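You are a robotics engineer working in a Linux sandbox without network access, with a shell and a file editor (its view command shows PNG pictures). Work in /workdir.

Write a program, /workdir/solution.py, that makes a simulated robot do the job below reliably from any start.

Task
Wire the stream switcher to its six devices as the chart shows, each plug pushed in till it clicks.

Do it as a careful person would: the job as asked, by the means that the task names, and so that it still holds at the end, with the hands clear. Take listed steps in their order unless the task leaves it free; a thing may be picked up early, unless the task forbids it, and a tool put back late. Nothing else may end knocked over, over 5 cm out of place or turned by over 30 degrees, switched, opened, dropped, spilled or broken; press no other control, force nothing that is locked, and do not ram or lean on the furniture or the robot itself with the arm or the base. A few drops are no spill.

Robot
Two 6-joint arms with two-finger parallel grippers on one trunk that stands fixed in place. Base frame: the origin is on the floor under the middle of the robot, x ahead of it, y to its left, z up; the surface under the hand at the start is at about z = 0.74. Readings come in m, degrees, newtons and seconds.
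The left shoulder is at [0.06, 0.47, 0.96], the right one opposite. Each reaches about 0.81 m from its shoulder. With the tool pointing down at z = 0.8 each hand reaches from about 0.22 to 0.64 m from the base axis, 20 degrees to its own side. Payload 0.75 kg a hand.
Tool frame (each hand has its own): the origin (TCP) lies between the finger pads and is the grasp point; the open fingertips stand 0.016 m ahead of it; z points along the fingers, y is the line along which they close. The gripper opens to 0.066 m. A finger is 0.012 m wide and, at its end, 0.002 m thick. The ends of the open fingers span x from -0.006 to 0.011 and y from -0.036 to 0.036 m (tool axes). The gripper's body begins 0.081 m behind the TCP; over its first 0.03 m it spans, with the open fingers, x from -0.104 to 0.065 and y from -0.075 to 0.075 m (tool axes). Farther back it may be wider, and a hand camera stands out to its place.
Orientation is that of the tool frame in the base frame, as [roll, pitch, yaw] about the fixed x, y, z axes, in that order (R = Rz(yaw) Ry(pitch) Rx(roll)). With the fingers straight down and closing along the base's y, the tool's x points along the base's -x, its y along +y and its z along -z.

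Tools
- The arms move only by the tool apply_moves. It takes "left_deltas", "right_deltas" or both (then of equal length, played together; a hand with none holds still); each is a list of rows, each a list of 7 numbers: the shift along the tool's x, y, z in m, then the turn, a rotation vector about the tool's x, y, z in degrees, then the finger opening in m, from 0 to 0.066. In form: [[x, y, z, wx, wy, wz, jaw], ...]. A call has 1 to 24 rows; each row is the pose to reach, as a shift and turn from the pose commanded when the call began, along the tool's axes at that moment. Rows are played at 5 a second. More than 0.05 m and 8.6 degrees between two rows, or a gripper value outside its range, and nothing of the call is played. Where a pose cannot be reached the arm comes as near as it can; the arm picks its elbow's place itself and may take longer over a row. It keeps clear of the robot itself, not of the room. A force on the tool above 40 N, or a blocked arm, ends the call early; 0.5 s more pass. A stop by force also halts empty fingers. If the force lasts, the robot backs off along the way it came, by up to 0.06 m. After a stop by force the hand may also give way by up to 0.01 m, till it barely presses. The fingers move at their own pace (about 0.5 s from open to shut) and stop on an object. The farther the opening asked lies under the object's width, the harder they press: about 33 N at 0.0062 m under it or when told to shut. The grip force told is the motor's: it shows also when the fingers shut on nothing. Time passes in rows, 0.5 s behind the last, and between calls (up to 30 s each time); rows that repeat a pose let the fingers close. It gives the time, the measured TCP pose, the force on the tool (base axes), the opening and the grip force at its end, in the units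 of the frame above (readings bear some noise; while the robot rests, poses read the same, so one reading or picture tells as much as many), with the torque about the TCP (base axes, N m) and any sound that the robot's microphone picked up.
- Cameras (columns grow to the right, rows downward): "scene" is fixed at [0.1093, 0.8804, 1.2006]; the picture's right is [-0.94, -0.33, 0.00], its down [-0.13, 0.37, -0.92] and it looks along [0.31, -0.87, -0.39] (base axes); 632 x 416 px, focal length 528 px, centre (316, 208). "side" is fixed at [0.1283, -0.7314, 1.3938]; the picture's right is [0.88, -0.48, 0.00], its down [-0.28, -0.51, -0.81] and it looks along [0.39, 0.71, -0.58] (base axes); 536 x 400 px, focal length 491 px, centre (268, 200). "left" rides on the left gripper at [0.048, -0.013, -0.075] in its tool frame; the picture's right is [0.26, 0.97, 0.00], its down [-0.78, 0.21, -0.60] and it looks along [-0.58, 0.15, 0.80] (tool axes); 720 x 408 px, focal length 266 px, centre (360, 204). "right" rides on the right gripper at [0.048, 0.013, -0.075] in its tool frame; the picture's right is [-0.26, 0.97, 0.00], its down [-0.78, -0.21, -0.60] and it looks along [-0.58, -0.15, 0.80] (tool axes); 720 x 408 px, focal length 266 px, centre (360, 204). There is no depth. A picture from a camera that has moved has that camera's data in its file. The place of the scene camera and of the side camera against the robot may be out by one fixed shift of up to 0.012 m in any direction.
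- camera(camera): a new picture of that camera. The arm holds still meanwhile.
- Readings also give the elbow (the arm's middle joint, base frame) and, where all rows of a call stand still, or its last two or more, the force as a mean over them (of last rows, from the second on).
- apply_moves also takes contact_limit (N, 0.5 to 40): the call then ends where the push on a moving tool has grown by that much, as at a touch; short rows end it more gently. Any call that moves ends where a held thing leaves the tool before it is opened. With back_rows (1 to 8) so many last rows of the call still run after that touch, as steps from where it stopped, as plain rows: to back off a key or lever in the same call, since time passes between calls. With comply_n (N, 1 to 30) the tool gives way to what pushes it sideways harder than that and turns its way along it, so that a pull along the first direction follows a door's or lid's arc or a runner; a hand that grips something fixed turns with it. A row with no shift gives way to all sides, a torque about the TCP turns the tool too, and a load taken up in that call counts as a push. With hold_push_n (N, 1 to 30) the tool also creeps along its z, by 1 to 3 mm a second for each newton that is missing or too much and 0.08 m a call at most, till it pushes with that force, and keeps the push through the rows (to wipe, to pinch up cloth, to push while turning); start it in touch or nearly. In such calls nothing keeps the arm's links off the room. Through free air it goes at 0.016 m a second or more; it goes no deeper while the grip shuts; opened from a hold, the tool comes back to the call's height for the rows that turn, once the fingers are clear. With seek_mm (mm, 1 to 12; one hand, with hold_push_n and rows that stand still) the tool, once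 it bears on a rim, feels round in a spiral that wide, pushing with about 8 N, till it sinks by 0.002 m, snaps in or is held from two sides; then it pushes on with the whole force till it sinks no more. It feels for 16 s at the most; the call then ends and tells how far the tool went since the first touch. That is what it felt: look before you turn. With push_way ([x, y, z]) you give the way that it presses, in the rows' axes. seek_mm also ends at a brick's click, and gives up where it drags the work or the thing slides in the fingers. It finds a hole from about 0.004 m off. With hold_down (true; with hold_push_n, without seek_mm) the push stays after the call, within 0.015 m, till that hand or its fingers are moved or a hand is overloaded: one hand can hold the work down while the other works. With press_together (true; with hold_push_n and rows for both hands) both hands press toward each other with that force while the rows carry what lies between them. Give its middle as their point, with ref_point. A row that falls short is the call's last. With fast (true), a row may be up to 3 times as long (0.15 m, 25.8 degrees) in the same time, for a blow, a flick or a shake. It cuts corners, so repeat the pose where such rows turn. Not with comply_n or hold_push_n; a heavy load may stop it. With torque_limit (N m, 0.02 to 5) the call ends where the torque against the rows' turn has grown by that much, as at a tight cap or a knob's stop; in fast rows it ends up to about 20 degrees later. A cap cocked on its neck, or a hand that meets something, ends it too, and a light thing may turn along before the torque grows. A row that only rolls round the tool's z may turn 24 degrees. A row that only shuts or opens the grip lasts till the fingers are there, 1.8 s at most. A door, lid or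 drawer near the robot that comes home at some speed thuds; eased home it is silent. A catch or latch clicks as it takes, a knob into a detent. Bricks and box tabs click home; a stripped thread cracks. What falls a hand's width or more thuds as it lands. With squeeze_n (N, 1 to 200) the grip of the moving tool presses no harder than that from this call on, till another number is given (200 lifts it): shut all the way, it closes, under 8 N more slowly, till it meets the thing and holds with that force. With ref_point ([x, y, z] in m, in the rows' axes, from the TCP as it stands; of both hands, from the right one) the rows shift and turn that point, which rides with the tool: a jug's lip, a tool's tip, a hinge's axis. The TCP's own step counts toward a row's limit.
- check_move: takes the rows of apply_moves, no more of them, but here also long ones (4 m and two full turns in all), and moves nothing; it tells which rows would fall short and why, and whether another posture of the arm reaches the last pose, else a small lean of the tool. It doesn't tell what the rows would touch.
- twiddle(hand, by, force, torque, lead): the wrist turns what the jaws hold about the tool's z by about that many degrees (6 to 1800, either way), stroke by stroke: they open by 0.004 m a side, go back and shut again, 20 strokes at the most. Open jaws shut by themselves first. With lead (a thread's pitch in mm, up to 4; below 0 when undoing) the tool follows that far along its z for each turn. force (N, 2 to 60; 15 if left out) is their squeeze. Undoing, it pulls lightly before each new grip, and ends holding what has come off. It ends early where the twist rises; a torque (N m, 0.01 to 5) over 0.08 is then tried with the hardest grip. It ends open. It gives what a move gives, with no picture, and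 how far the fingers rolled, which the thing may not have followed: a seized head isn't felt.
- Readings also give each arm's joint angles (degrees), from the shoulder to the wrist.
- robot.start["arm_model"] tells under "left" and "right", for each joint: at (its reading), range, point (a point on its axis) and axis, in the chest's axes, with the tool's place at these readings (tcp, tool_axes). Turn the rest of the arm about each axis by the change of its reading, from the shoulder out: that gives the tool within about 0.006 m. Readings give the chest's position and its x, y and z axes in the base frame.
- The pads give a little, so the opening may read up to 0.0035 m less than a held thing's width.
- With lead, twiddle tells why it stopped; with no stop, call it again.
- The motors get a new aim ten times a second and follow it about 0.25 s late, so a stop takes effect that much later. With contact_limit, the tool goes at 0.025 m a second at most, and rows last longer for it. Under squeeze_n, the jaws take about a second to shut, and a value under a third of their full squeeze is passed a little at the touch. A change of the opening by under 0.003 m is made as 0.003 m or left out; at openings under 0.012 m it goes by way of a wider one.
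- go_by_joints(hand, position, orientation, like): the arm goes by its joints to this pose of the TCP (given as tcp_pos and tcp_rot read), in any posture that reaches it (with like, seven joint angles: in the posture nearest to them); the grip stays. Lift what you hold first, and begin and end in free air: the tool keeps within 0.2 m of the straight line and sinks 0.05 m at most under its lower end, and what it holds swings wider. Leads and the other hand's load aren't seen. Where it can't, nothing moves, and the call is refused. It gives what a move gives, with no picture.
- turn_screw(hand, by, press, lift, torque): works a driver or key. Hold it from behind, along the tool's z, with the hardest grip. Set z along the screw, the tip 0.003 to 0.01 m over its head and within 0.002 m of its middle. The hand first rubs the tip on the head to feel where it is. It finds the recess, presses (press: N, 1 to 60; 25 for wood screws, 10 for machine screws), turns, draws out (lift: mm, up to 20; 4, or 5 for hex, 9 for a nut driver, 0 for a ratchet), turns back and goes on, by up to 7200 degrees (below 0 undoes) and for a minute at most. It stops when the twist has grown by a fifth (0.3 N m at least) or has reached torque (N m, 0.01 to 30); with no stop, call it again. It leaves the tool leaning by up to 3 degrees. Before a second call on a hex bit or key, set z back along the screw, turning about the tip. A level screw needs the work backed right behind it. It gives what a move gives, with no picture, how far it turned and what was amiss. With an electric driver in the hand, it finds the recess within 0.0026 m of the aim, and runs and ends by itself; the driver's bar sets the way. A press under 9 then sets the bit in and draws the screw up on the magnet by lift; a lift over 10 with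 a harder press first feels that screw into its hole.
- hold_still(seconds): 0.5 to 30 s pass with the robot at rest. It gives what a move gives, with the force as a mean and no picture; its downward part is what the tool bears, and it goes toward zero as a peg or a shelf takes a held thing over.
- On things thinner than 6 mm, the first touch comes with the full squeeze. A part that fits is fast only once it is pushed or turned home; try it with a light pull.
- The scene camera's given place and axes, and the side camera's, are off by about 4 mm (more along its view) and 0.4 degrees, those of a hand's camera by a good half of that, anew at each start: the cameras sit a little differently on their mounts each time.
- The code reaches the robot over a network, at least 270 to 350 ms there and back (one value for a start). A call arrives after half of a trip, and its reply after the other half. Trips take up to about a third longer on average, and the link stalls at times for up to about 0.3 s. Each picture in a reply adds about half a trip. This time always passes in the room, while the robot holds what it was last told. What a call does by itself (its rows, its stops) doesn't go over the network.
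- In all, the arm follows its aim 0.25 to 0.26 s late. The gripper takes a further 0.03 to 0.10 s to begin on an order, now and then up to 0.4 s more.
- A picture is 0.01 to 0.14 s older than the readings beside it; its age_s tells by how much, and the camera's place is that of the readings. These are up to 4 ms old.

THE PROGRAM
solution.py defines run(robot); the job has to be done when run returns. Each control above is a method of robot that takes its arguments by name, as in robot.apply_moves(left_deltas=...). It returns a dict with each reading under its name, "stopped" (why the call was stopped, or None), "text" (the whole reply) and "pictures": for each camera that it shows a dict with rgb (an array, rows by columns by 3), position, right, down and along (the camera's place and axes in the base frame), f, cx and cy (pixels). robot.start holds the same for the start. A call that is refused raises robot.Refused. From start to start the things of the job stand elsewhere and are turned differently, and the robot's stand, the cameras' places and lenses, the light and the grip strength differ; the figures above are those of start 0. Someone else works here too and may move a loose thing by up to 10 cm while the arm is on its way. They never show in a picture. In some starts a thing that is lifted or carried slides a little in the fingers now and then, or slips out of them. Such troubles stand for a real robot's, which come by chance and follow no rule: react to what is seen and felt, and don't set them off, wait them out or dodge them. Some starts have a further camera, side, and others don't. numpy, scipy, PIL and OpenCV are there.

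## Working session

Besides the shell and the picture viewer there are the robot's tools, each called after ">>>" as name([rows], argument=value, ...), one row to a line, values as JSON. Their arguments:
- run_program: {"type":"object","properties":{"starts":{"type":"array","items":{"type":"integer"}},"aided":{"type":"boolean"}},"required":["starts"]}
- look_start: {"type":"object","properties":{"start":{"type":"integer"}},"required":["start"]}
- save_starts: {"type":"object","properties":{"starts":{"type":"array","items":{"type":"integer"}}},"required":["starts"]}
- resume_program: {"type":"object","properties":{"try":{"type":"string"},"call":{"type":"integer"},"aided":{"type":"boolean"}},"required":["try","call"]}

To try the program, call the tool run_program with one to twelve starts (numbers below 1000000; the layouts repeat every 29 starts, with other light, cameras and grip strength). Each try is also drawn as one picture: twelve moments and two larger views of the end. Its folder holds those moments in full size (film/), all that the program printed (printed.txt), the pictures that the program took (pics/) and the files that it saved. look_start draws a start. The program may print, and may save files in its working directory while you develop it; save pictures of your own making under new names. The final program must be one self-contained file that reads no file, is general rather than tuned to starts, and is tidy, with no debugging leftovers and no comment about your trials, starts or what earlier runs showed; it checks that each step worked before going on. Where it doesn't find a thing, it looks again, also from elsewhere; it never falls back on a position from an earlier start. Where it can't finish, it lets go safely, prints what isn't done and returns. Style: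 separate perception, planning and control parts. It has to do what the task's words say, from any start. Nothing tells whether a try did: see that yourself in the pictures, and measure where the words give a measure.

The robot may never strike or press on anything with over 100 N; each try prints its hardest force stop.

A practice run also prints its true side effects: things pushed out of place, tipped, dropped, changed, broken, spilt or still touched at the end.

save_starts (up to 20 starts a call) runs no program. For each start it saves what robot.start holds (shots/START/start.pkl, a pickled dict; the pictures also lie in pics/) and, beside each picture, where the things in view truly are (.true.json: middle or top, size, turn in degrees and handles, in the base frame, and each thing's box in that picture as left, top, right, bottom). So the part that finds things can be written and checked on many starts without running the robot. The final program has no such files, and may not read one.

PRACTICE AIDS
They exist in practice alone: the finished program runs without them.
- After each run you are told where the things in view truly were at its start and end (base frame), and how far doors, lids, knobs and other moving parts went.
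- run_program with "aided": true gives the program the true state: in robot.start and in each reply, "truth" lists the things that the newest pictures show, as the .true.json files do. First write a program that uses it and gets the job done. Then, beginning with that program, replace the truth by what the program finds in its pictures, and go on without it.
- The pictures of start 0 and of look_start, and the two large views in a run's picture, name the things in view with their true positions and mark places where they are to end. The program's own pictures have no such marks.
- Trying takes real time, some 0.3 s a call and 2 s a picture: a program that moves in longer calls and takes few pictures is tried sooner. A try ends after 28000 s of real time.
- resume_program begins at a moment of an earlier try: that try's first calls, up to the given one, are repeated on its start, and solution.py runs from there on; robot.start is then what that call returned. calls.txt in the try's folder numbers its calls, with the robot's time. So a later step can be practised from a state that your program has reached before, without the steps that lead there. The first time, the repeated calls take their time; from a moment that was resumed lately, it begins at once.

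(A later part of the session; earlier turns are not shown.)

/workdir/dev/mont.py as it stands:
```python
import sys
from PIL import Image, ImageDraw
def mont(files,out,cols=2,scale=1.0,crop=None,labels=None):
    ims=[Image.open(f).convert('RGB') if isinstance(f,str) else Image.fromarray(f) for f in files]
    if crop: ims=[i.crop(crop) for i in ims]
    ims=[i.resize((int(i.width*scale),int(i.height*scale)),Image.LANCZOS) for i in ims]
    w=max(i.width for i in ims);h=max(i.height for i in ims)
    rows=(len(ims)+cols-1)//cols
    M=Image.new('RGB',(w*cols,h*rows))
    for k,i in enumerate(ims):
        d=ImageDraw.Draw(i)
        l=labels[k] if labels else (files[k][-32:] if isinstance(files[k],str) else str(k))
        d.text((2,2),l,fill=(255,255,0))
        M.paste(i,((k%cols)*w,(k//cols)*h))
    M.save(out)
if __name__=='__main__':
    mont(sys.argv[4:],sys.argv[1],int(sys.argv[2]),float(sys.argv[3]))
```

View /workdir/view/a.png

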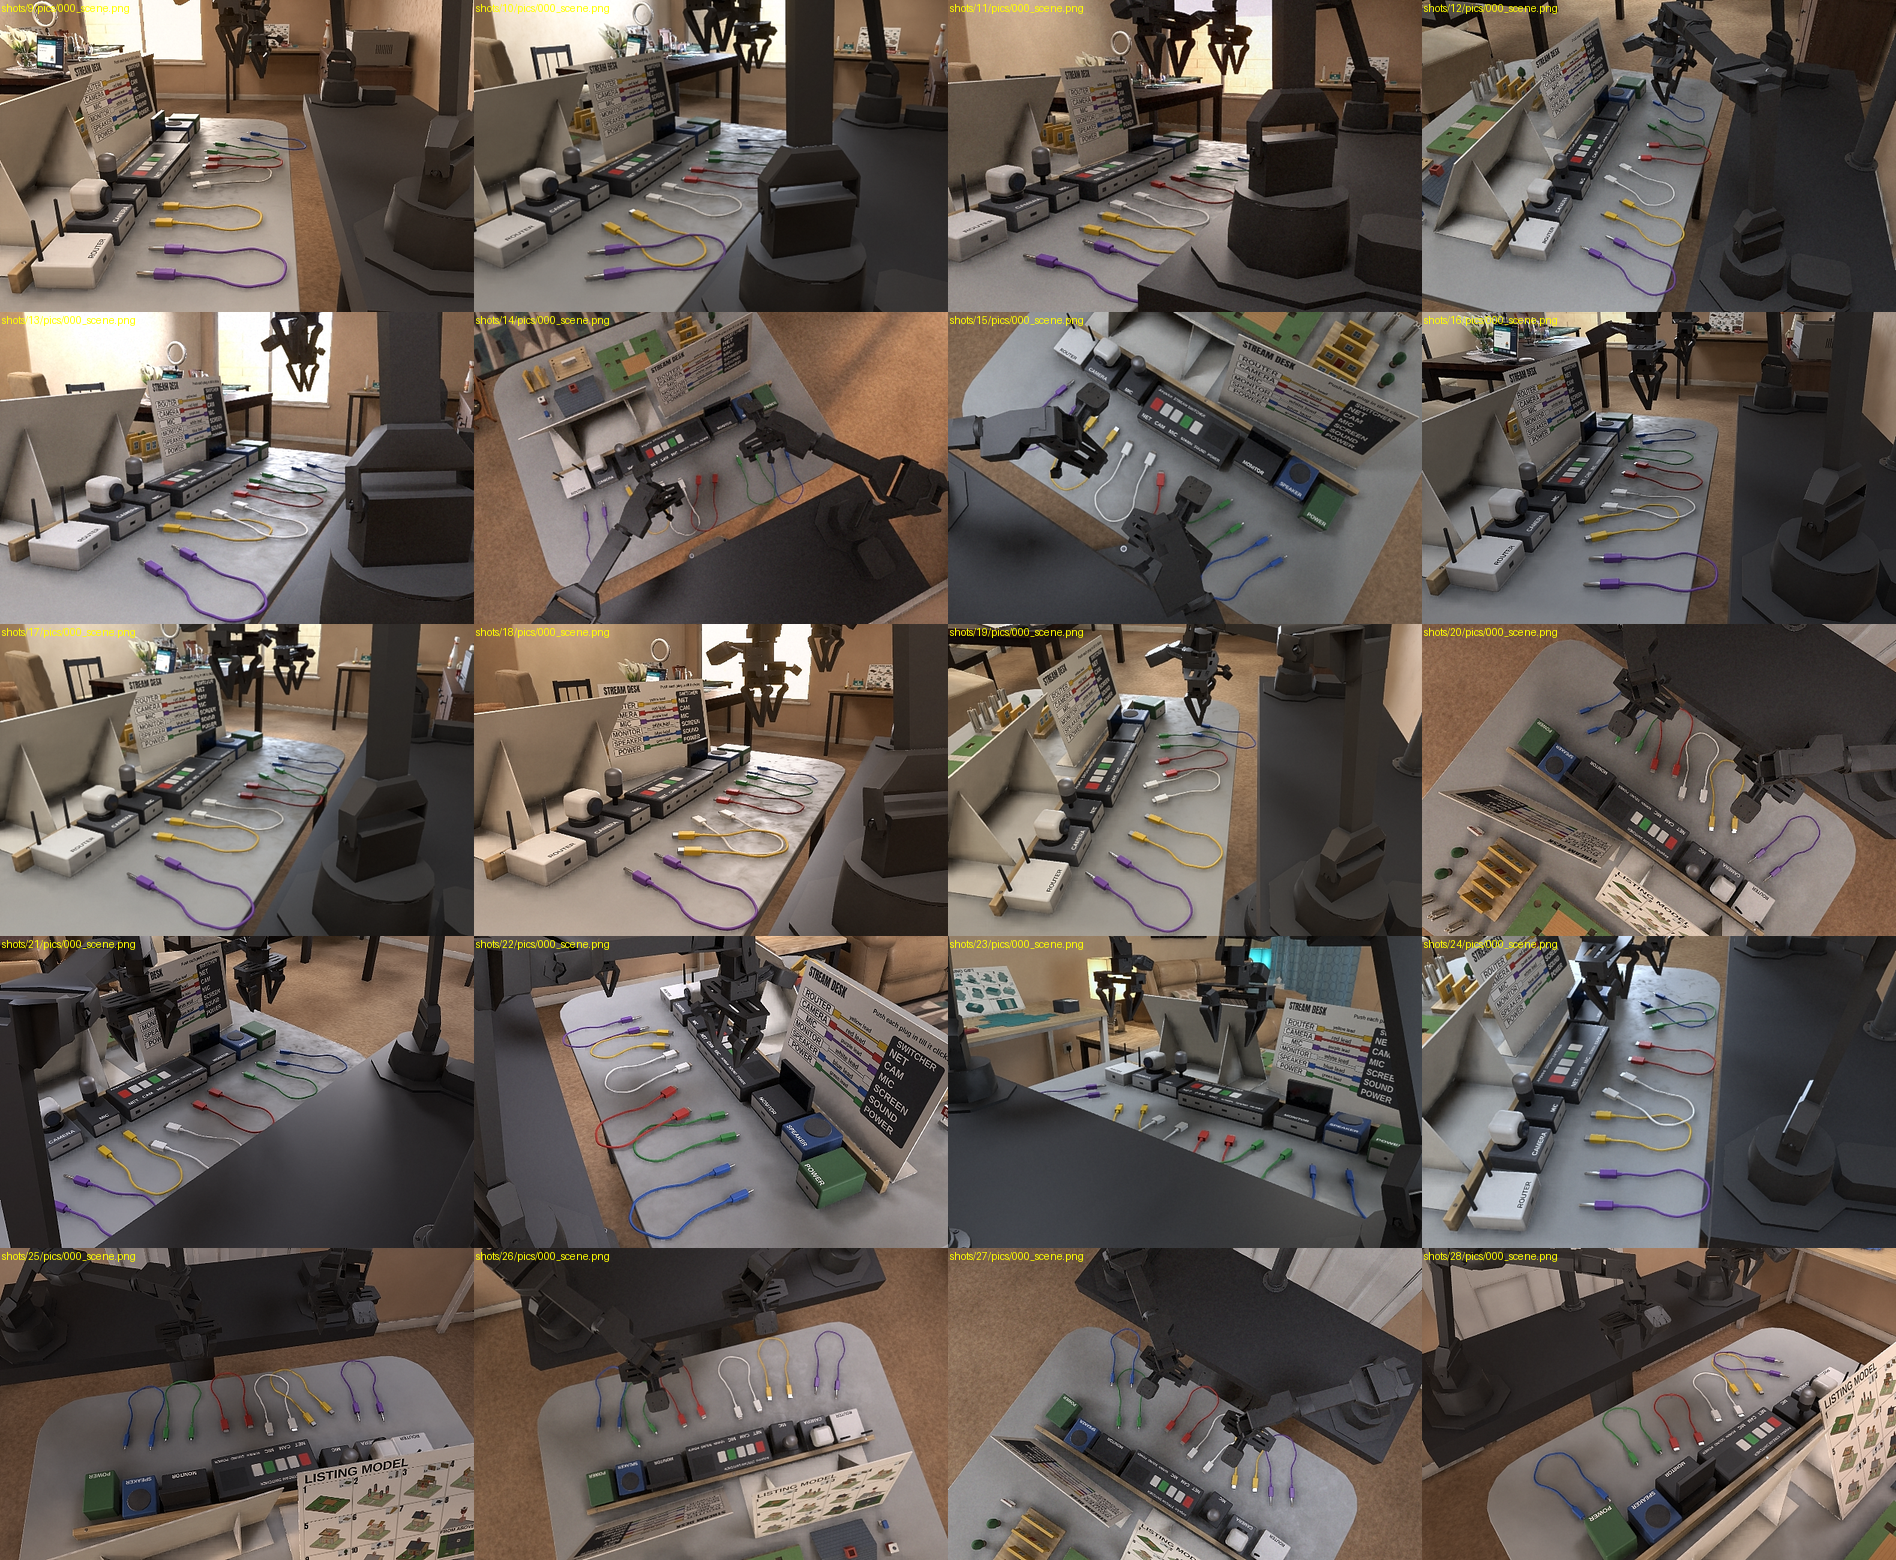

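```bash
cd /workdir && cat > solution.py <<'E'
import os, pickle, time
import numpy as np
from scipy.spatial.transform import Rotation as Rot

def rpy(r): return Rot.from_euler('xyz', r, degrees=True).as_matrix()
def toolR(yaw, pitch):
    return Rot.from_euler('z', yaw, degrees=True).as_matrix() @ Rot.from_euler('y', -pitch, degrees=True).as_matrix() @ np.diag([-1., 1, -1])

def run(robot):
    print(os.getcwd(), os.listdir('.'))
    log = []
    cmd = {h: (np.array(robot.start[h+'_tcp_pos']), rpy(robot.start[h+'_tcp_rot'])) for h in ('left', 'right')}
    def move(h, p, R, jaw=0.066, **kw):
        p0, R0 = cmd[h]
        d = R0.T @ (np.array(p) - p0); w = Rot.from_matrix(R0.T @ R).as_rotvec(degrees=True)
        n = int(max(2, np.ceil(np.linalg.norm(d)/0.03), np.ceil(np.linalg.norm(w)/7)))
        rows = [list(d*k/n)+list(w*k/n)+[jaw] for k in range(1, n+1)]
        t=time.time()
        r = robot.apply_moves(**{h+'_deltas': rows}, **kw)
        cmd[h] = (np.array(p), R)
        print(h, np.round(p,4), '->', r[h+'_tcp_pos'], r[h+'_tcp_rot'], r['stopped'], r['time'], list(r['pictures']), round(time.time()-t,2))
        log.append(('move', h, p, R, r))
        return r
    def pic(c):
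        t=time.time()
        r = robot.camera(camera=c); log.append(('pic', c, r)); print('pic',c,r['time'],round(time.time()-t,2)); return r
    r = move('right', [0.3, -0.3, 1.0], toolR(0, 0)); print(r['text'])
    for y in (0.38, 0.27, 0.16, 0.07):
        move('left', [0.42, y, 0.90], toolR(0, 20)); r=pic('left')
        move('left', [0.48, y, 0.80], toolR(0, 25)); pic('left')
        move('left', [0.51, y, 0.79], toolR(0, 25)); pic('left')
        move('left', [0.44, y, 0.86], toolR(0, 20))
    print(r['text'])
    move('left', [0.3, 0.3, 1.0], toolR(0, 0))
    for y in (-0.36, -0.27, -0.17, -0.07):
        move('right', [0.42, y, 0.90], toolR(0, 20)); pic('right')
        move('right', [0.48, y, 0.80], toolR(0, 25)); pic('right')
        move('right', [0.51, y, 0.79], toolR(0, 25)); pic('right')
        move('right', [0.44, y, 0.86], toolR(0, 20))
    r = robot.check_move(right_deltas=[[0, 0.2, 0, 0, 0, 0, 0.066]]); print(r)
    pickle.dump(log, open('log.pkl', 'wb'))
E
```

```text
(no output)
```

>>> run_program(starts=[0], aided=true)

```text
start 0: the program crashed; ended at 6 s after 3 calls; force stops 0; side effects: none; picture: runs/003_start0/film.png
truly, at the start (base frame, m): yellow lead middle [0.346, 0.283, 0.744]; yellow plug middle [0.47, 0.308, 0.746], turned -94.0 degrees; yellow plug middle [0.465, 0.238, 0.746], turned -94.0 degrees; red lead middle [0.343, -0.02, 0.743]; red plug middle [0.464, 0.012, 0.746], turned -92.0 degrees; red plug middle [0.462, -0.058, 0.746], turned -92.0 degrees; purple lead middle [0.334, 0.357, 0.744]; purple plug middle [0.452, 0.421, 0.747], turned -76.0 degrees; purple plug middle [0.469, 0.353, 0.747], turned -77.0 degrees; white lead middle [0.319, 0.136, 0.743]; white plug middle [0.437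, 0.177, 0.746], turned -87.0 degrees; white plug middle [0.441, 0.107, 0.746], turned -87.0 degrees; blue lead middle [0.36, -0.312, 0.743]; blue plug middle [0.485, -0.29, 0.746], turned -96.0 degrees; blue plug middle [0.477, -0.36, 0.746], turned -96.0 degrees; green lead middle [0.388, -0.141, 0.743]
truly, at the end (base frame, m): yellow lead middle [0.346, 0.283, 0.744]; yellow plug middle [0.47, 0.308, 0.746], turned -94.0 degrees; yellow plug middle [0.465, 0.238, 0.746], turned -94.0 degrees; red lead middle [0.343, -0.02, 0.743]; red plug middle [0.464, 0.012, 0.746], turned -92.0 degrees; red plug middle [0.462, -0.058, 0.746], turned -92.0 degrees; purple lead middle [0.334, 0.357, 0.744]; purple plug middle [0.452, 0.421, 0.747], turned -76.0 degrees; purple plug middle [0.469, 0.353, 0.747], turned -77.0 degrees; white lead middle [0.319, 0.136, 0.743]; white plug middle [0.437, 0.177, 0.746], turned -87.0 degrees; white plug middle [0.441, 0.107, 0.746], turned -87.0 degrees; blue lead middle [0.36, -0.312, 0.743]; blue plug middle [0.485, -0.29, 0.746], turned -96.0 degrees; blue plug middle [0.477, -0.36, 0.746], turned -96.0 degrees; green lead middle [0.388, -0.141, 0.743]
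/workdir/runs/003_start0 ['.link', 'solution.py', 'printed.txt', 'pics']
right [ 0.3 -0.3  1. ] -> [0.2997, -0.2973, 1.0005] [179.7, -0.3, 179.8] None 2.3 [] 1.84
time: 2.3
left_tcp_pos: [0.3275, 0.1341, 1.0444]
left_tcp_rot: [179.1, -0.7, 179.8]
left_contact_force: [1.8, -1.7, 0.7]
left_moment: [0.1, 0.03, -0.01]
left_gripper_width: 0.0659
left_grasp_force: 0.1
left_joint angles: [51.5, 14.7, 0.0, 73.6, 0.1, 92.9, 51.2]
left_elbow: [0.143, 0.3662, 1.2349]
right_tcp_pos: [0.2997, -0.2973, 1.0005]
right_tcp_rot: [179.7, -0.3, 179.8]
right_contact_force: [5.2, 5.6, 2.2]
right_moment: [-0.06, 0.09, -0.14]
right_gripper_width: 0.0659
right_grasp_force: 0.0
right_joint angles: [35.4, -10.6, 0.0, 113.3, 0.5, 77.5, 35.5]
right_elbow: [0.063, -0.4678, 1.266]
right joints allow a turn about the tool's z of: [140.0, -210.0]
chest position: [0.0001, -0.0, 0.96]
chest axes: [[1.0, 0.0, 0.0], [0.0, 1.0, 0.0], [0.0, 0.0, 1.0]]
left [0.42 0.38 0.9 ] -> [0.4214, 0.3762, 0.9049] [-179.0, 20.3, -179.4] None 5.1 [] 2.1
Traceback (most recent call last):
  File "solution.py", line 29, in run
    move('left', [0.42, y, 0.90], toolR(0, 20)); r=pic('left')
                                                   ~~~^^^^^^^^
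  File "solution.py", line 26, in pic
    r = robot.camera(camera=c); log.append(('pic', c, r)); print('pic',c,r['time'],round(time.time()-t,2)); return r
                                                                         ~^^^^^^^^
KeyError: 'time'
```

```bash
cd /workdir && sed -i "s/print('pic',c,r\['time'\],round/print('pic',c,list(r),round/" solution.py && ls -la runs/003_start0 runs/003_start0/* && cat runs/003_start0/calls.txt
```

```text
-rw-r--r-- 1 agent agent      55 Jan  1  1970 runs/003_start0/calls.txt
-rw-r--r-- 1 agent agent 1097998 Jan  1  1970 runs/003_start0/film.png
-rw-r--r-- 1 agent agent    1687 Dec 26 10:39 runs/003_start0/printed.txt
-rw-r--r-- 1 agent agent    2148 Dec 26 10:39 runs/003_start0/solution.py

runs/003_start0:
total 1104
drwxr-xr-x 4 agent agent    4096 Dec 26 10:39 .
drwxr-xr-x 3 agent agent    4096 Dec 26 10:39 ..
-rw-r--r-- 1 agent agent      55 Jan  1  1970 calls.txt
drwxr-xr-x 2 agent agent    4096 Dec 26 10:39 film
-rw-r--r-- 1 agent agent 1097998 Jan  1  1970 film.png
drwxr-xr-x 2 agent agent    4096 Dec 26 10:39 pics
-rw-r--r-- 1 agent agent    1687 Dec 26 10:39 printed.txt
-rw-r--r-- 1 agent agent    2148 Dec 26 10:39 solution.py

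runs/003_start0/film:
total 3380
drwxr-xr-x 2 agent agent   4096 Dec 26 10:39 .
drwxr-xr-x 4 agent agent   4096 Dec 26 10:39 ..
-rw-r--r-- 1 agent agent 308529 Jan  1  1970 00_0s.png
-rw-r--r-- 1 agent agent 308529 Jan  1  1970 01_0s.png
-rw-r--r-- 1 agent agent 308529 Jan  1  1970 02_0s.png
-rw-r--r-- 1 agent agent 266020 Jan  1  1970 03_5s.png
-rw-r--r-- 1 agent agent 266020 Jan  1  1970 04_5s.png
-rw-r--r-- 1 agent agent 266020 Jan  1  1970 05_5s.png
-rw-r--r-- 1 agent agent 266020 Jan  1  1970 06_5s.png
-rw-r--r-- 1 agent agent 266020 Jan  1  1970 07_5s.png
-rw-r--r-- 1 agent agent 266020 Jan  1  1970 08_5s.png
-rw-r--r-- 1 agent agent 307038 Jan  1  1970 09_6s.png
-rw-r--r-- 1 agent agent 307038 Jan  1  1970 10_6s.png
-rw-r--r-- 1 agent agent 307038 Jan  1  1970 11_6s.png

runs/003_start0/pics:
total 2012
drwxr-xr-x 2 agent agent   4096 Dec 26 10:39 .
drwxr-xr-x 4 agent agent   4096 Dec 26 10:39 ..
-rw-r--r-- 1 agent agent    198 Jan  1  1970 000_left.json
-rw-r--r-- 1 agent agent 406797 Jan  1  1970 000_left.png
-rw-r--r-- 1 agent agent    199 Jan  1  1970 000_right.json
-rw-r--r-- 1 agent agent 415280 Jan  1  1970 000_right.png
-rw-r--r-- 1 agent agent    198 Jan  1  1970 000_scene.json
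-rw-r--r-- 1 agent agent 420895 Jan  1  1970 000_scene.png
-rw-r--r-- 1 agent agent    199 Jan  1  1970 000_side.json
-rw-r--r-- 1 agent agent 388795 Jan  1  1970 000_side.png
-rw-r--r-- 1 agent agent    196 Jan  1  1970 004_left.json
-rw-r--r-- 1 agent agent 389915 Jan  1  1970 004_left.png
1 2.3 s apply_moves
2 5.1 s apply_moves
3 5.4 s camera
```

>>> run_program(starts=[0], aided=true)

```text
start 0: the program ran to its end; ended at 67 s after 59 calls; force stops 0; side effects: none; picture: runs/004_start0/film.png
truly, at the start (base frame, m): yellow lead middle [0.346, 0.283, 0.744]; yellow plug middle [0.47, 0.308, 0.746], turned -94.0 degrees; yellow plug middle [0.465, 0.238, 0.746], turned -94.0 degrees; red lead middle [0.343, -0.02, 0.743]; red plug middle [0.464, 0.012, 0.746], turned -92.0 degrees; red plug middle [0.462, -0.058, 0.746], turned -92.0 degrees; purple lead middle [0.334, 0.357, 0.744]; purple plug middle [0.452, 0.421, 0.747], turned -76.0 degrees; purple plug middle [0.469, 0.353, 0.747], turned -77.0 degrees; white lead middle [0.319, 0.136, 0.743]; white plug middle [0.437, 0.177, 0.746], turned -87.0 degrees; white plug middle [0.441, 0.107, 0.746], turned -87.0 degrees; blue lead middle [0.36, -0.312, 0.743]; blue plug middle [0.485, -0.29, 0.746], turned -96.0 degrees; blue plug middle [0.477, -0.36, 0.746], turned -96.0 degrees; green lead middle [0.388, -0.141, 0.743]
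truly, at the end (base frame, m): yellow lead middle [0.346, 0.283, 0.744]; yellow plug middle [0.47, 0.308, 0.746], turned -94.0 degrees; yellow plug middle [0.465, 0.238, 0.746], turned -94.0 degrees; red lead middle [0.343, -0.02, 0.743]; red plug middle [0.464, 0.012, 0.746], turned -92.0 degrees; red plug middle [0.462, -0.058, 0.746], turned -92.0 degrees; purple lead middle [0.334, 0.357, 0.744]; purple plug middle [0.452, 0.421, 0.747], turned -76.0 degrees; purple plug middle [0.469, 0.353, 0.747], turned -77.0 degrees; white lead middle [0.319, 0.136, 0.743]; white plug middle [0.437, 0.177, 0.746], turned -87.0 degrees; white plug middle [0.441, 0.107, 0.746], turned -87.0 degrees; blue lead middle [0.36, -0.312, 0.743]; blue plug middle [0.485, -0.29, 0.746], turned -96.0 degrees; blue plug middle [0.477, -0.36, 0.746], turned -96.0 degrees; green lead middle [0.388, -0.141, 0.743]
 lead', 'centre': [0.346, 0.283, 0.744], 'corners': [[0.286, 0.322, 0.746], [0.28, 0.258, 0.744], [0.437, 0.241, 0.747], [0.442, 0.31, 0.746]], 'top_z': 0.747}, {'name': 'yellow plug', 'centre': [0.47, 0.308, 0.746], 'size': [0.016, 0.013, 0.057], 'yaw': -94.0, 'tilt': 90, 'foot_top_z': [0.74, 0.753]}, {'name': 'yellow plug', 'centre': [0.465, 0.238, 0.746], 'size': [0.016, 0.013, 0.057], 'yaw': -94.0, 'tilt': 90, 'foot_top_z': [0.74, 0.753]}, {'name': 'red lead', 'centre': [0.343, -0.02, 0.743], 'corners': [[0.286, 0.02, 0.742], [0.277, -0.048, 0.742], [0.436, -0.057, 0.746], [0.438, 0.013, 0.746]], 'top_z': 0.746}, {'name': 'red plug', 'centre': [0.464, 0.012, 0.746], 'size': [0.02, 0.012, 0.053], 'yaw': -92.0, 'tilt': 90, 'foot_top_z': [0.74, 0.752]}, {'name': 'red plug', 'centre': [0.462, -0.058, 0.746], 'size': [0.02, 0.012, 0.053], 'yaw': -92.0, 'tilt': 90, 'foot_top_z': [0.74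, 0.752]}, {'name': 'purple lead', 'centre': [0.334, 0.357, 0.744], 'corners': [[0.417, 0.413, 0.747], [0.265, 0.376, 0.742], [0.279, 0.313, 0.742], [0.434, 0.345, 0.748]], 'top_z': 0.748}, {'name': 'purple plug', 'centre': [0.452, 0.421, 0.747], 'size': [0.014, 0.014, 0.074], 'yaw': -76.0, 'tilt': 90, 'foot_top_z': [0.74, 0.754]}, {'name': 'purple plug', 'centre': [0.469, 0.353, 0.747], 'size': [0.014, 0.014, 0.074], 'yaw': -77.0, 'tilt': 88, 'foot_top_z': [0.739, 0.755]}, {'name': 'white lead', 'centre': [0.319, 0.136, 0.743], 'corners': [[0.411, 0.176, 0.746], [0.264, 0.173, 0.742], [0.259, 0.098, 0.742], [0.415, 0.106, 0.746]], 'top_z': 0.746}, {'name': 'white plug', 'centre': [0.437, 0.177, 0.746], 'size': [0.02, 0.012, 0.053], 'yaw': -87.0, 'tilt': 90, 'foot_top_z': [0.74, 0.752]}, {'name': 'white plug', 'centre': [0.441, 0.107, 0.746], 'size': [0.02, 0.012, 0.053], 'yaw': -87.0, 'tilt': 90, 'foot_top_z': [0.74, 0.752]}, {'name': 'blue lead', 'centre': [0.36, -0.312, 0.743], 'corners': [[0.307, -0.268, 0.742], [0.307, -0.349, 0.742], [0.45, -0.357, 0.746], [0.457, -0.287, 0.746]], 'top_z': 0.746}, {'name': 'blue plug', 'centre': [0.485, -0.29, 0.746], 'size': [0.012, 0.012, 0.058], 'yaw': -96.0, 'tilt': 90, 'foot_top_z': [0.74, 0.752]}, {'name': 'blue plug', 'centre': [0.477, -0.36, 0.746], 'size': [0.012, 0.012, 0.058], 'yaw': -96.0, 'tilt': 90, 'foot_top_z': [0.74, 0.752]}, {'name': 'green lead', 'centre': [0.388, -0.141, 0.743], 'corners': [[0.337, -0.098, 0.742], [0.324, -0.172, 0.742], [0.479, -0.182, 0.746], [0.484, -0.112, 0.746]], 'top_z': 0.746}], 'pictures': {}}
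```

```bash
cd /workdir; cut -c1-200 runs/004_start0/printed.txt | sed -n 22,100p; ls runs/004_start0/pics | grep png | tr '\n' ' '; python3 dev/mont.py view/a.png 3 0.9 $(ls runs/004_start0/pics/*_left.png | tail -12); python3 dev/mont.py view/b.png 3 0.9 $(ls runs/004_start0/pics/*_right.png | tail -12)
```

```text
chest axes: [[1.0, 0.0, 0.0], [0.0, 1.0, 0.0], [0.0, 0.0, 1.0]]
left [0.42 0.38 0.9 ] -> [0.4216, 0.3766, 0.905] [-179.0, 20.2, -179.6] None 5.1 [] 1.66
pic left ['stopped', 'text', 'taken', 'truth', 'pictures'] 1.79
left [0.48 0.38 0.8 ] -> [0.4753, 0.3738, 0.8007] [-179.1, 24.1, -179.9] None 7.2 [] 1.07
pic left ['stopped', 'text', 'taken', 'truth', 'pictures'] 1.26
left [0.51 0.38 0.79] -> [0.5062, 0.3741, 0.791] [-178.9, 24.4, -179.7] None 8.8 [] 0.79
pic left ['stopped', 'text', 'taken', 'truth', 'pictures'] 1.11
left [0.44 0.38 0.86] -> [0.4426, 0.3793, 0.8573] [-178.9, 19.7, -179.4] None 10.8 [] 1.07
left [0.42 0.27 0.9 ] -> [0.4167, 0.2711, 0.8982] [-179.8, 19.6, 179.9] None 12.4 [] 1.93
pic left ['stopped', 'text', 'taken', 'truth', 'pictures'] 1.23
left [0.48 0.27 0.8 ] -> [0.4744, 0.2683, 0.8023] [-179.9, 24.5, 179.9] None 14.6 [] 1.64
pic left ['stopped', 'text', 'taken', 'truth', 'pictures'] 1.26
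left [0.51 0.27 0.79] -> [0.5053, 0.2681, 0.7908] [-179.7, 24.8, -179.8] None 16.2 [] 1.11
pic left ['stopped', 'text', 'taken', 'truth', 'pictures'] 1.57
left [0.44 0.27 0.86] -> [0.4417, 0.2682, 0.8558] [-179.8, 19.9, -179.7] None 18.2 [] 1.25
left [0.42 0.16 0.9 ] -> [0.4184, 0.1621, 0.8995] [179.8, 19.9, 179.8] None 19.8 [] 1.47
pic left ['stopped', 'text', 'taken', 'truth', 'pictures'] 1.35
left [0.48 0.16 0.8 ] -> [0.4755, 0.1586, 0.8007] [179.6, 24.4, 179.6] None 22.0 [] 1.38
pic left ['stopped', 'text', 'taken', 'truth', 'pictures'] 1.67
left [0.51 0.16 0.79] -> [0.5079, 0.1587, 0.7908] [179.9, 24.7, 179.9] None 23.6 [] 0.92
pic left ['stopped', 'text', 'taken', 'truth', 'pictures'] 1.25
left [0.44 0.16 0.86] -> [0.4425, 0.1597, 0.8555] [179.9, 19.9, -179.9] None 25.7 [] 1.45
left [0.42 0.07 0.9 ] -> [0.4205, 0.0724, 0.8999] [179.8, 20.2, 179.7] None 27.3 [] 1.13
pic left ['stopped', 'text', 'taken', 'truth', 'pictures'] 1.74
left [0.48 0.07 0.8 ] -> [0.4769, 0.0679, 0.8006] [179.8, 24.5, 179.8] None 29.4 [] 1.18
pic left ['stopped', 'text', 'taken', 'truth', 'pictures'] 1.31
left [0.51 0.07 0.79] -> [0.5076, 0.0703, 0.7902] [-179.9, 24.7, -179.6] None 31.1 [] 1.11
pic left ['stopped', 'text', 'taken', 'truth', 'pictures'] 1.13
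left [0.44 0.07 0.86] -> [0.4417, 0.0714, 0.851] [179.2, 19.8, 179.8] None 33.1 [] 1.59
taken
left [0.3 0.3 1. ] -> [0.3001, 0.2958, 0.9985] [-179.6, 0.2, 179.9] None 36.1 [] 2.93
right [ 0.42 -0.36  0.9 ] -> [0.4209, -0.3557, 0.9046] [178.8, 19.9, 179.4] None 38.1 [] 1.08
pic right ['stopped', 'text', 'taken', 'truth', 'pictures'] 1.26
right [ 0.48 -0.36  0.8 ] -> [0.4744, -0.3562, 0.8007] [179.1, 24.2, -179.9] None 40.2 [] 1.01
pic right ['stopped', 'text', 'taken', 'truth', 'pictures'] 0.87
right [ 0.51 -0.36  0.79] -> [0.505, -0.3554, 0.79] [178.9, 24.3, 179.8] None 41.9 [] 0.73
pic right ['stopped', 'text', 'taken', 'truth', 'pictures'] 0.91
right [ 0.44 -0.36  0.86] -> [0.442, -0.3577, 0.855] [179.2, 19.4, 179.2] None 43.9 [] 0.94
right [ 0.42 -0.27  0.9 ] -> [0.4159, -0.2721, 0.8922] [-179.9, 18.7, -179.9] None 45.5 [] 1.36
pic right ['stopped', 'text', 'taken', 'truth', 'pictures'] 0.92
right [ 0.48 -0.27  0.8 ] -> [0.4726, -0.2671, 0.8007] [179.4, 24.1, 180.0] None 47.5 [] 1.01
pic right ['stopped', 'text', 'taken', 'truth', 'pictures'] 1.15
right [ 0.51 -0.27  0.79] -> [0.5041, -0.2671, 0.7898] [179.3, 24.4, 179.8] None 49.2 [] 0.99
pic right ['stopped', 'text', 'taken', 'truth', 'pictures'] 1.35
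right [ 0.44 -0.27  0.86] -> [0.4434, -0.2701, 0.8552] [179.5, 19.5, 179.3] None 51.2 [] 1.42
right [ 0.42 -0.17  0.9 ] -> [0.4189, -0.172, 0.9009] [179.8, 19.5, 180.0] None 52.9 [] 1.21
pic right ['stopped', 'text', 'taken', 'truth', 'pictures'] 1.28
right [ 0.48 -0.17  0.8 ] -> [0.4741, -0.167, 0.8014] [179.7, 24.5, -179.5] None 55.1 [] 1.34
pic right ['stopped', 'text', 'taken', 'truth', 'pictures'] 1.53
right [ 0.51 -0.17  0.79] -> [0.5048, -0.1682, 0.791] [179.6, 24.5, 179.8] None 56.8 [] 1.06
pic right ['stopped', 'text', 'taken', 'truth', 'pictures'] 1.08
right [ 0.44 -0.17  0.86] -> [0.4419, -0.1683, 0.854] [-179.9, 19.3, 179.6] None 58.9 [] 1.67
right [ 0.42 -0.07  0.9 ] -> [0.4204, -0.0729, 0.9001] [-179.8, 19.6, -179.7] None 60.5 [] 1.15
pic right ['stopped', 'text', 'taken', 'truth', 'pictures'] 1.6
right [ 0.48 -0.07  0.8 ] -> [0.4737, -0.0706, 0.8013] [-179.8, 24.4, -179.8] None 62.5 [] 1.26
pic right ['stopped', 'text', 'taken', 'truth', 'pictures'] 1.19
right [ 0.51 -0.07  0.79] -> [0.5056, -0.0688, 0.7912] [179.9, 24.7, 179.7] None 64.2 [] 1.16
pic right ['stopped', 'text', 'taken', 'truth', 'pictures'] 1.31
right [ 0.44 -0.07  0.86] -> [0.4414, -0.0712, 0.8489] [-179.4, 19.3, -180.0] None 66.6 [] 1.53
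{'stopped': None, 'text': 'right hand would fall short: row 1 (row 1: joint 2 at its end (1 is at the shoulder); short by 0.091 m and 0.0 degrees; no clear posture reaches the last pose from here)', '
000_left.png 000_right.png 000_scene.png 000_side.png 004_left.png 006_left.png 008_left.png 012_left.png 014_left.png 017_left.png 020_left.png 023_left.png 025_left.png 029_left.png 031_left.png 033_left.png 038_right.png 041_right.png 043_right.png 047_right.png 049_right.png 052_right.png 055_right.png 058_right.png 060_right.png 064_right.png 066_right.png 068_right.png 
```

View /workdir/view/a.png

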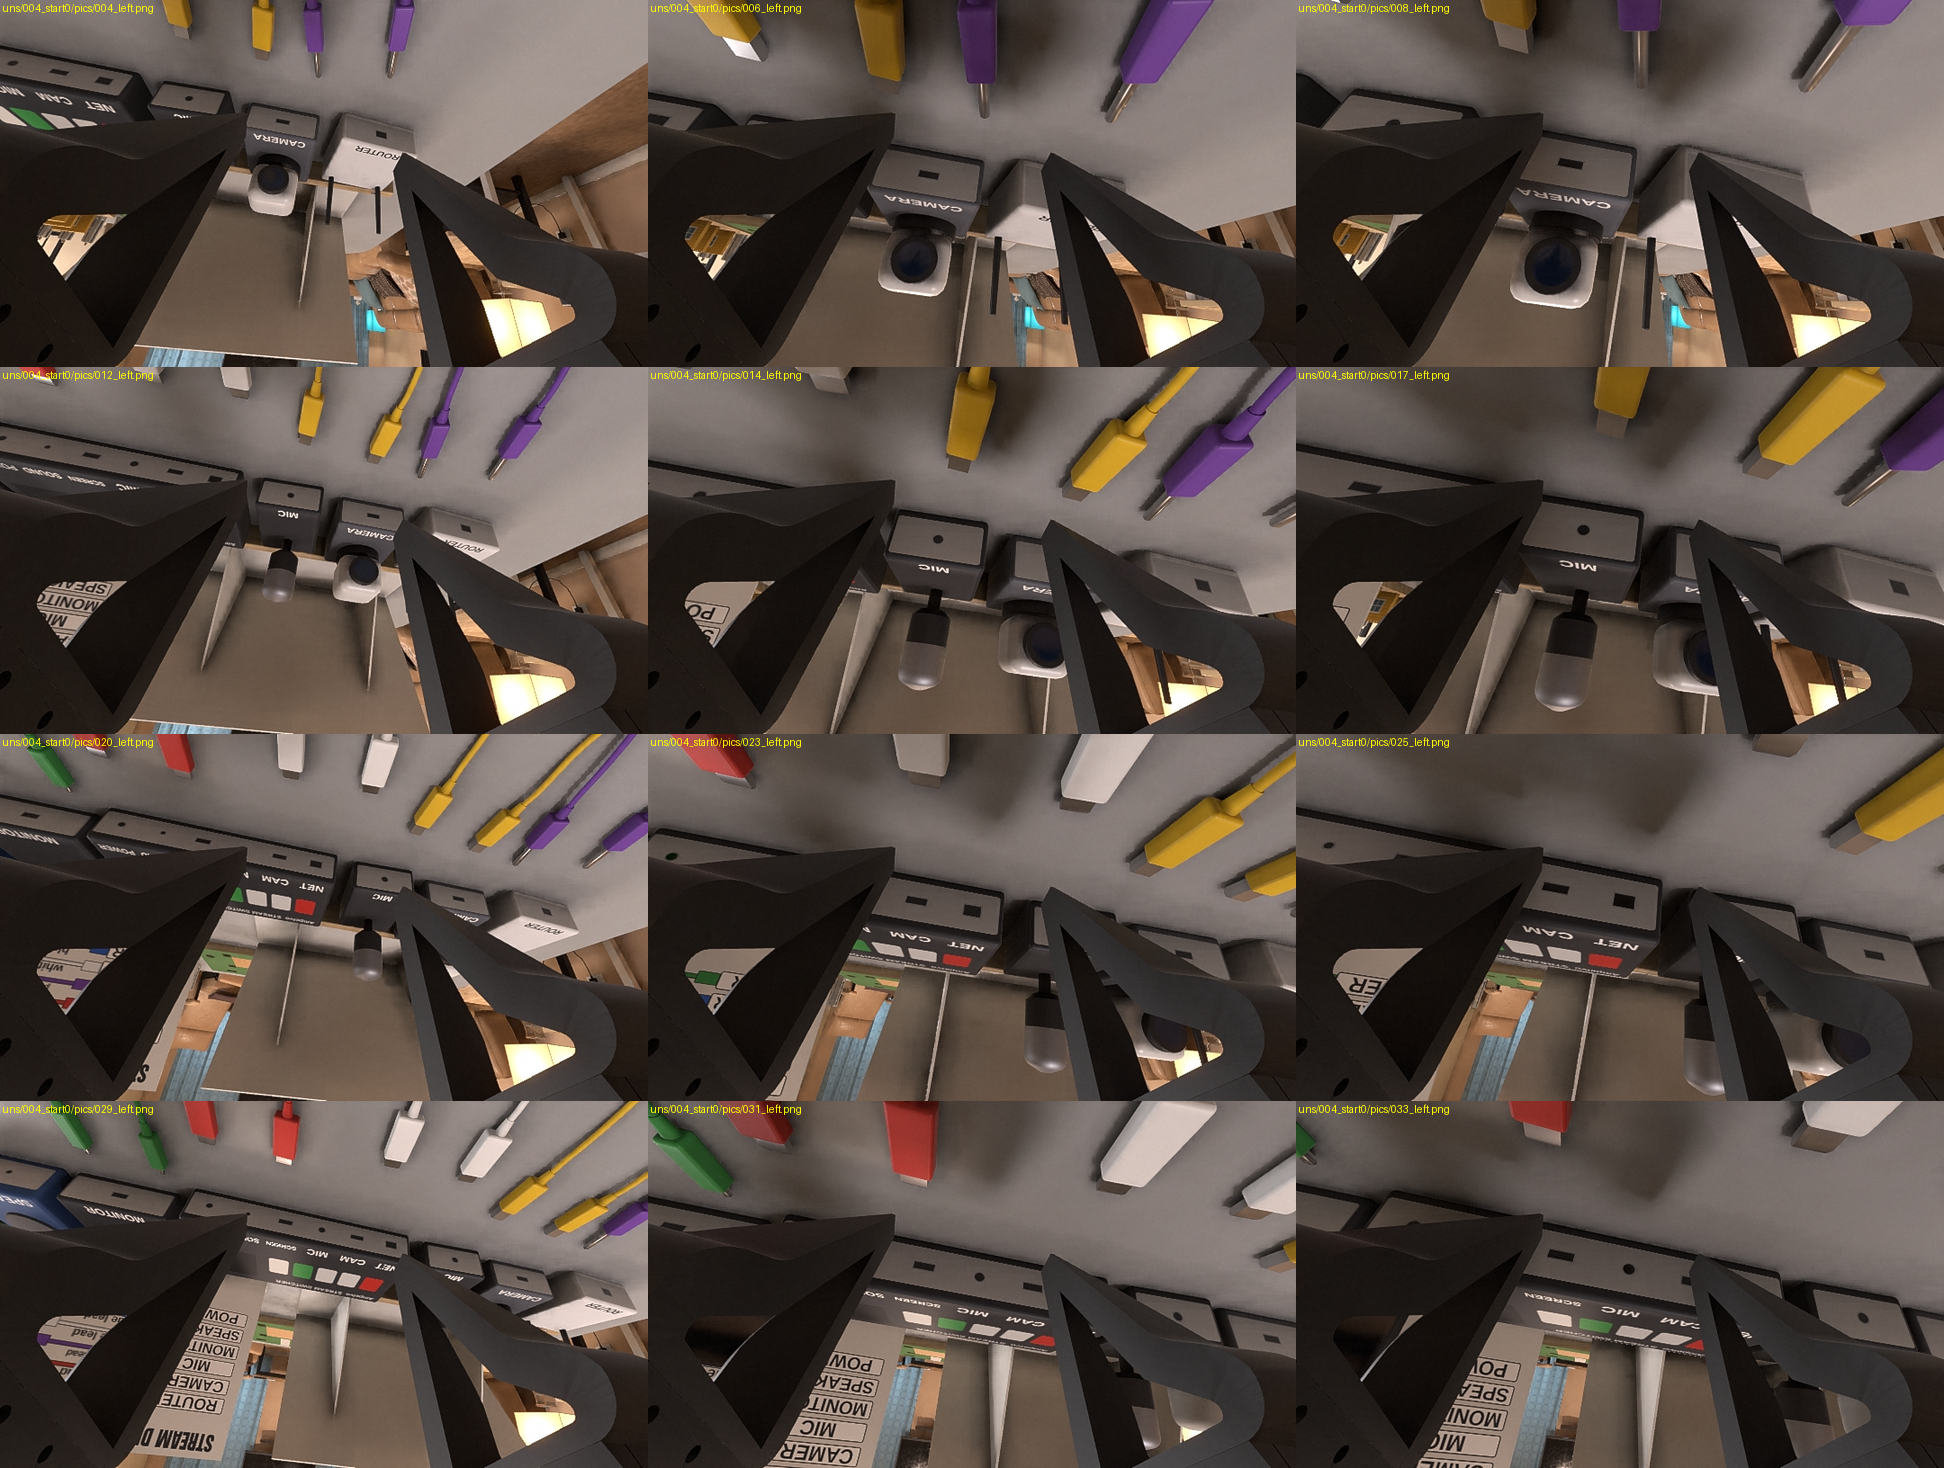

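View /workdir/view/b.png

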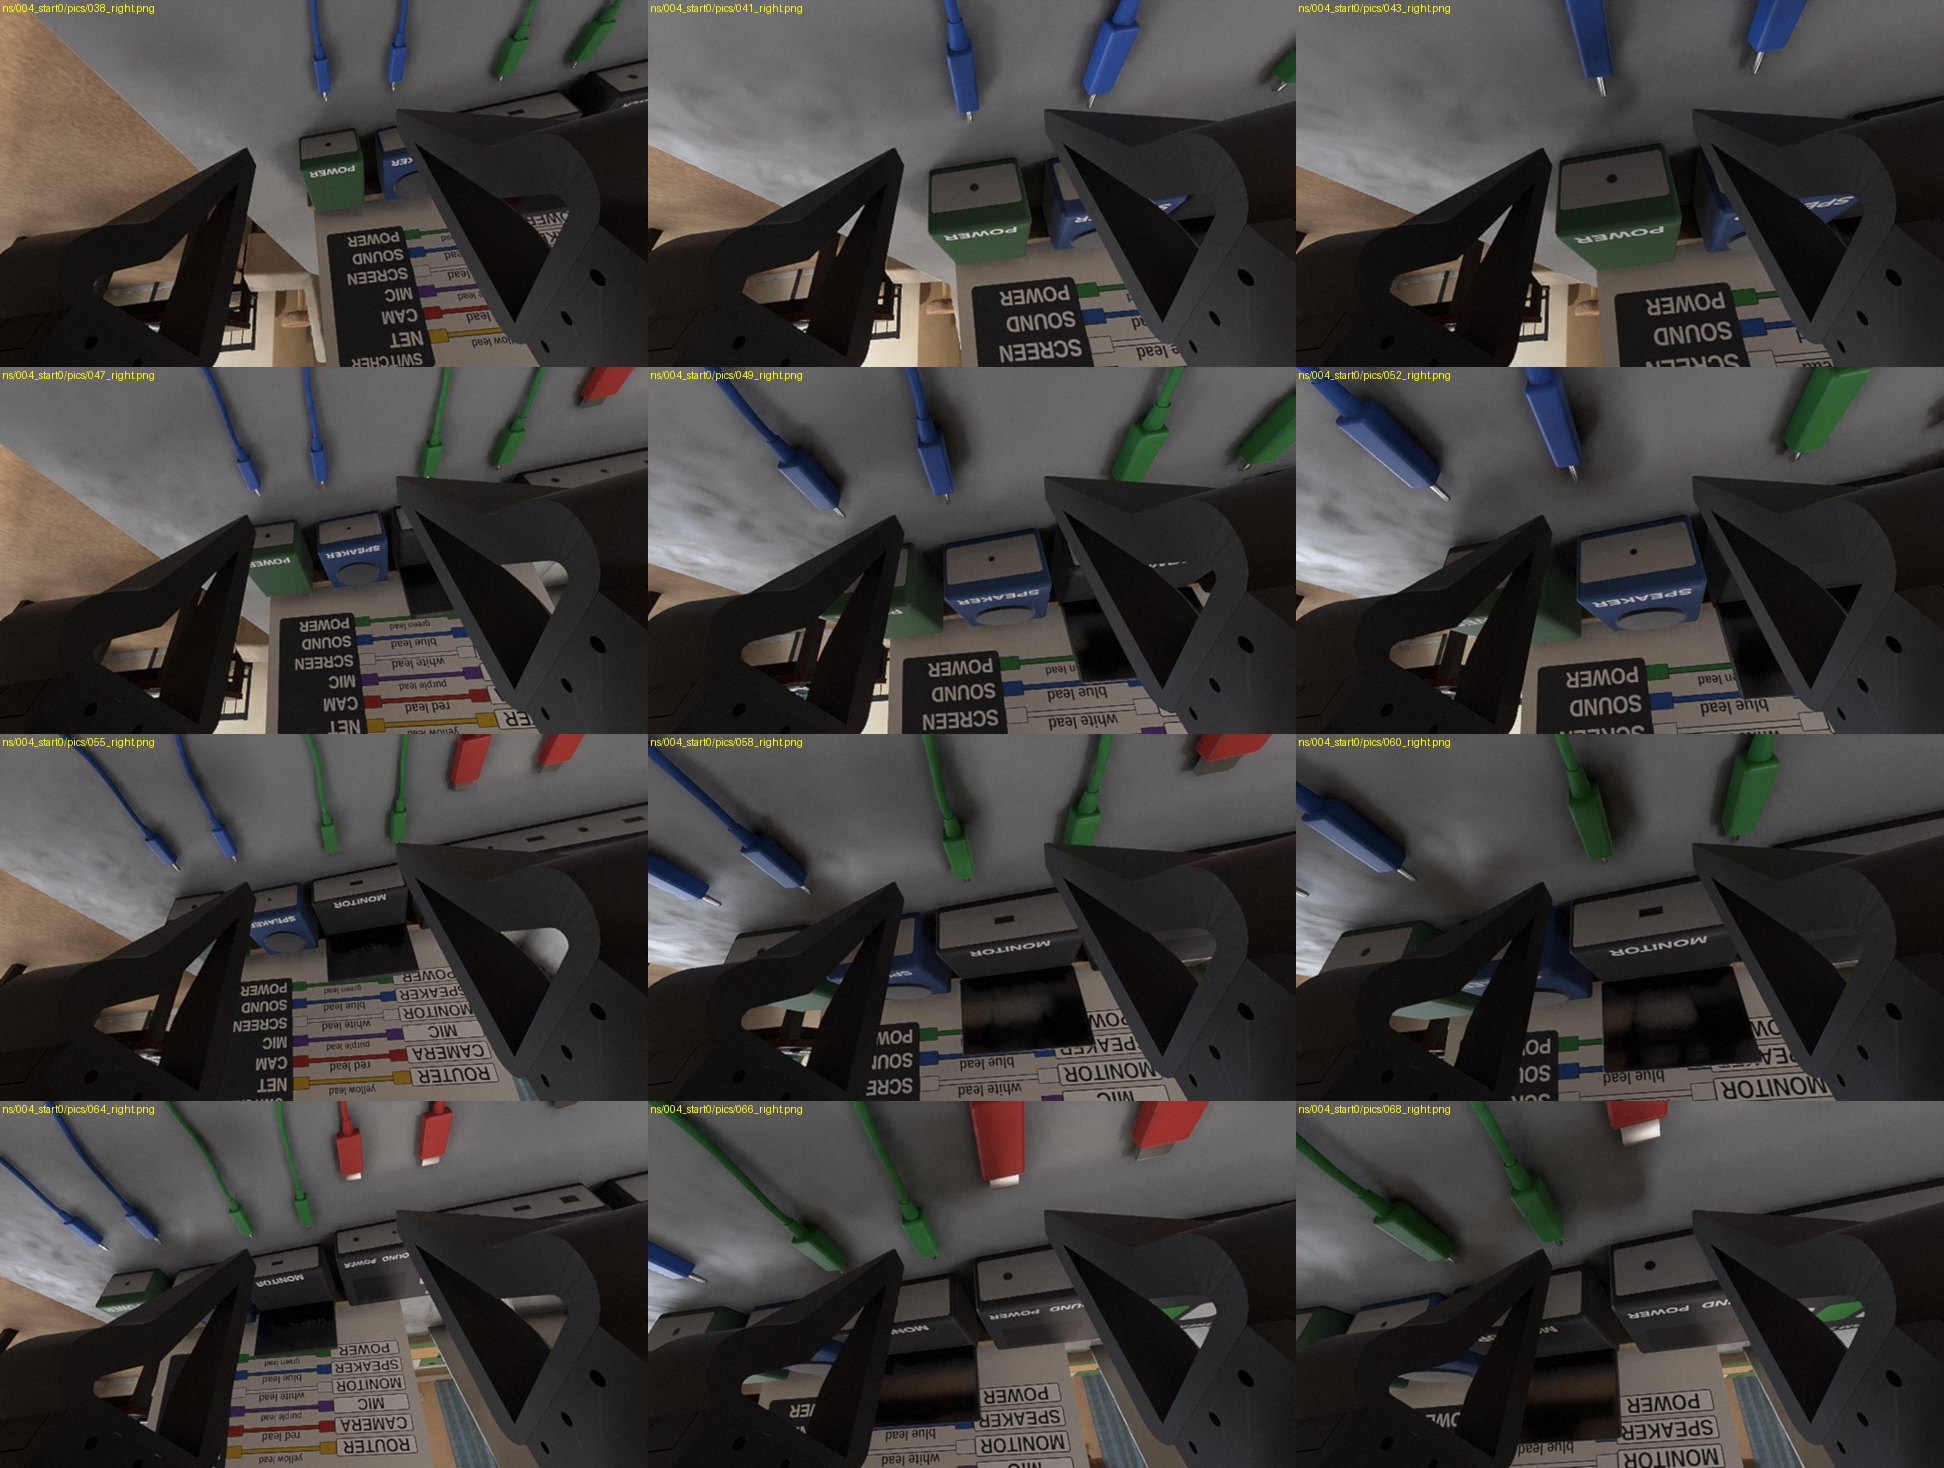

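```bash
cd /workdir && cat > dev/base.py <<'E'
import os, pickle, time
import numpy as np
from scipy.spatial.transform import Rotation as Rot

def rpy(r): return Rot.from_euler('xyz', r, degrees=True).as_matrix()
def toolR(yaw, pitch):
    return Rot.from_euler('z', yaw, degrees=True).as_matrix() @ Rot.from_euler('y', -pitch, degrees=True).as_matrix() @ np.diag([-1., 1, -1])

class X:
    def __init__(s, robot):
        s.robot = robot; s.log = []; s.last = robot.start
        s.cmd = {h: (np.array(robot.start[h+'_tcp_pos']), rpy(robot.start[h+'_tcp_rot'])) for h in ('left', 'right')}
        s.jaw = {h: 0.066 for h in s.cmd}
    def move(s, h, p=None, R=None, jaw=None, step=0.03, still=0, **kw):
        p0, R0 = s.cmd[h]
        p = p0 if p is None else np.array(p); R = R0 if R is None else R
        if jaw is not None: s.jaw[h] = jaw
        d = R0.T @ (p - p0); w = Rot.from_matrix(R0.T @ R).as_rotvec(degrees=True)
        n = int(max(1, np.ceil(np.linalg.norm(d)/step), np.ceil(np.linalg.norm(w)/7)))
        rows = [list(d*k/n)+list(w*k/n)+[s.jaw[h]] for k in list(range(1, n+1))+[n]*still]
        r = s.robot.apply_moves(**{h+'_deltas': rows}, **kw)
        s.cmd[h] = (p, R); s.last = r
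        extra = [l for l in r['text'].split('\n') if not l.startswith(('left', 'right', 'chest', 'time'))]
        print(h, np.round(p, 4), '->', r[h+'_tcp_pos'], r[h+'_tcp_rot'], 'F', r[h+'_contact_force'], 'w', r[h+'_gripper_width'], r[h+'_grasp_force'], r['stopped'], r['time'], extra)
        s.log.append(('move', h, p, R, r))
        return r
    def pic(s, c):
        r = s.robot.camera(camera=c); s.log.append(('pic', c, r, s.last)); return r
    def save(s):
        pickle.dump(s.log, open('log.pkl', 'wb'))
E
cat > dev/e1.py <<'E'
def run(robot):
    x = X(robot)
    x.move('right', [0.3, -0.3, 1.0], toolR(0, 0))
    for (px, py, yaw, pitch) in ((0.465, 0.238, -4, 25), (0.441, 0.107, 3, 10), (0.445, 0.419, 14, 35)):
        R = toolR(yaw, pitch)
        tip = np.array([px, py, 0.7425+0.008*np.sin(np.radians(pitch))])
        g = tip - 0.016*R[:, 2]
        x.move('left', g+[0, 0, 0.06], R, 0.04, still=1); x.pic('left')
        x.move('left', g+[0, 0, 0.02], R, still=1); x.pic('left')
        x.move('left', g, R, step=0.007, still=2); x.pic('left'); x.pic('scene')
        x.move('left', jaw=0.0); x.pic('left')
        x.move('left', g+[0, 0, 0.012], still=1); x.pic('left')
        x.move('left', g+[0.05, 0, 0.015], still=1); x.pic('left'); x.pic('scene')
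        x.move('left', g+[0.0, 0, 0.15], still=1); x.pic('left'); x.pic('scene')
        x.move('left', g+[0.0, 0, 0.003], still=1); x.move('left', jaw=0.04)
        x.move('left', g+[0, 0, 0.06]); x.pic('scene')
    x.save()
E
cat dev/base.py dev/e1.py > solution.py
```

```text
(no output)
```

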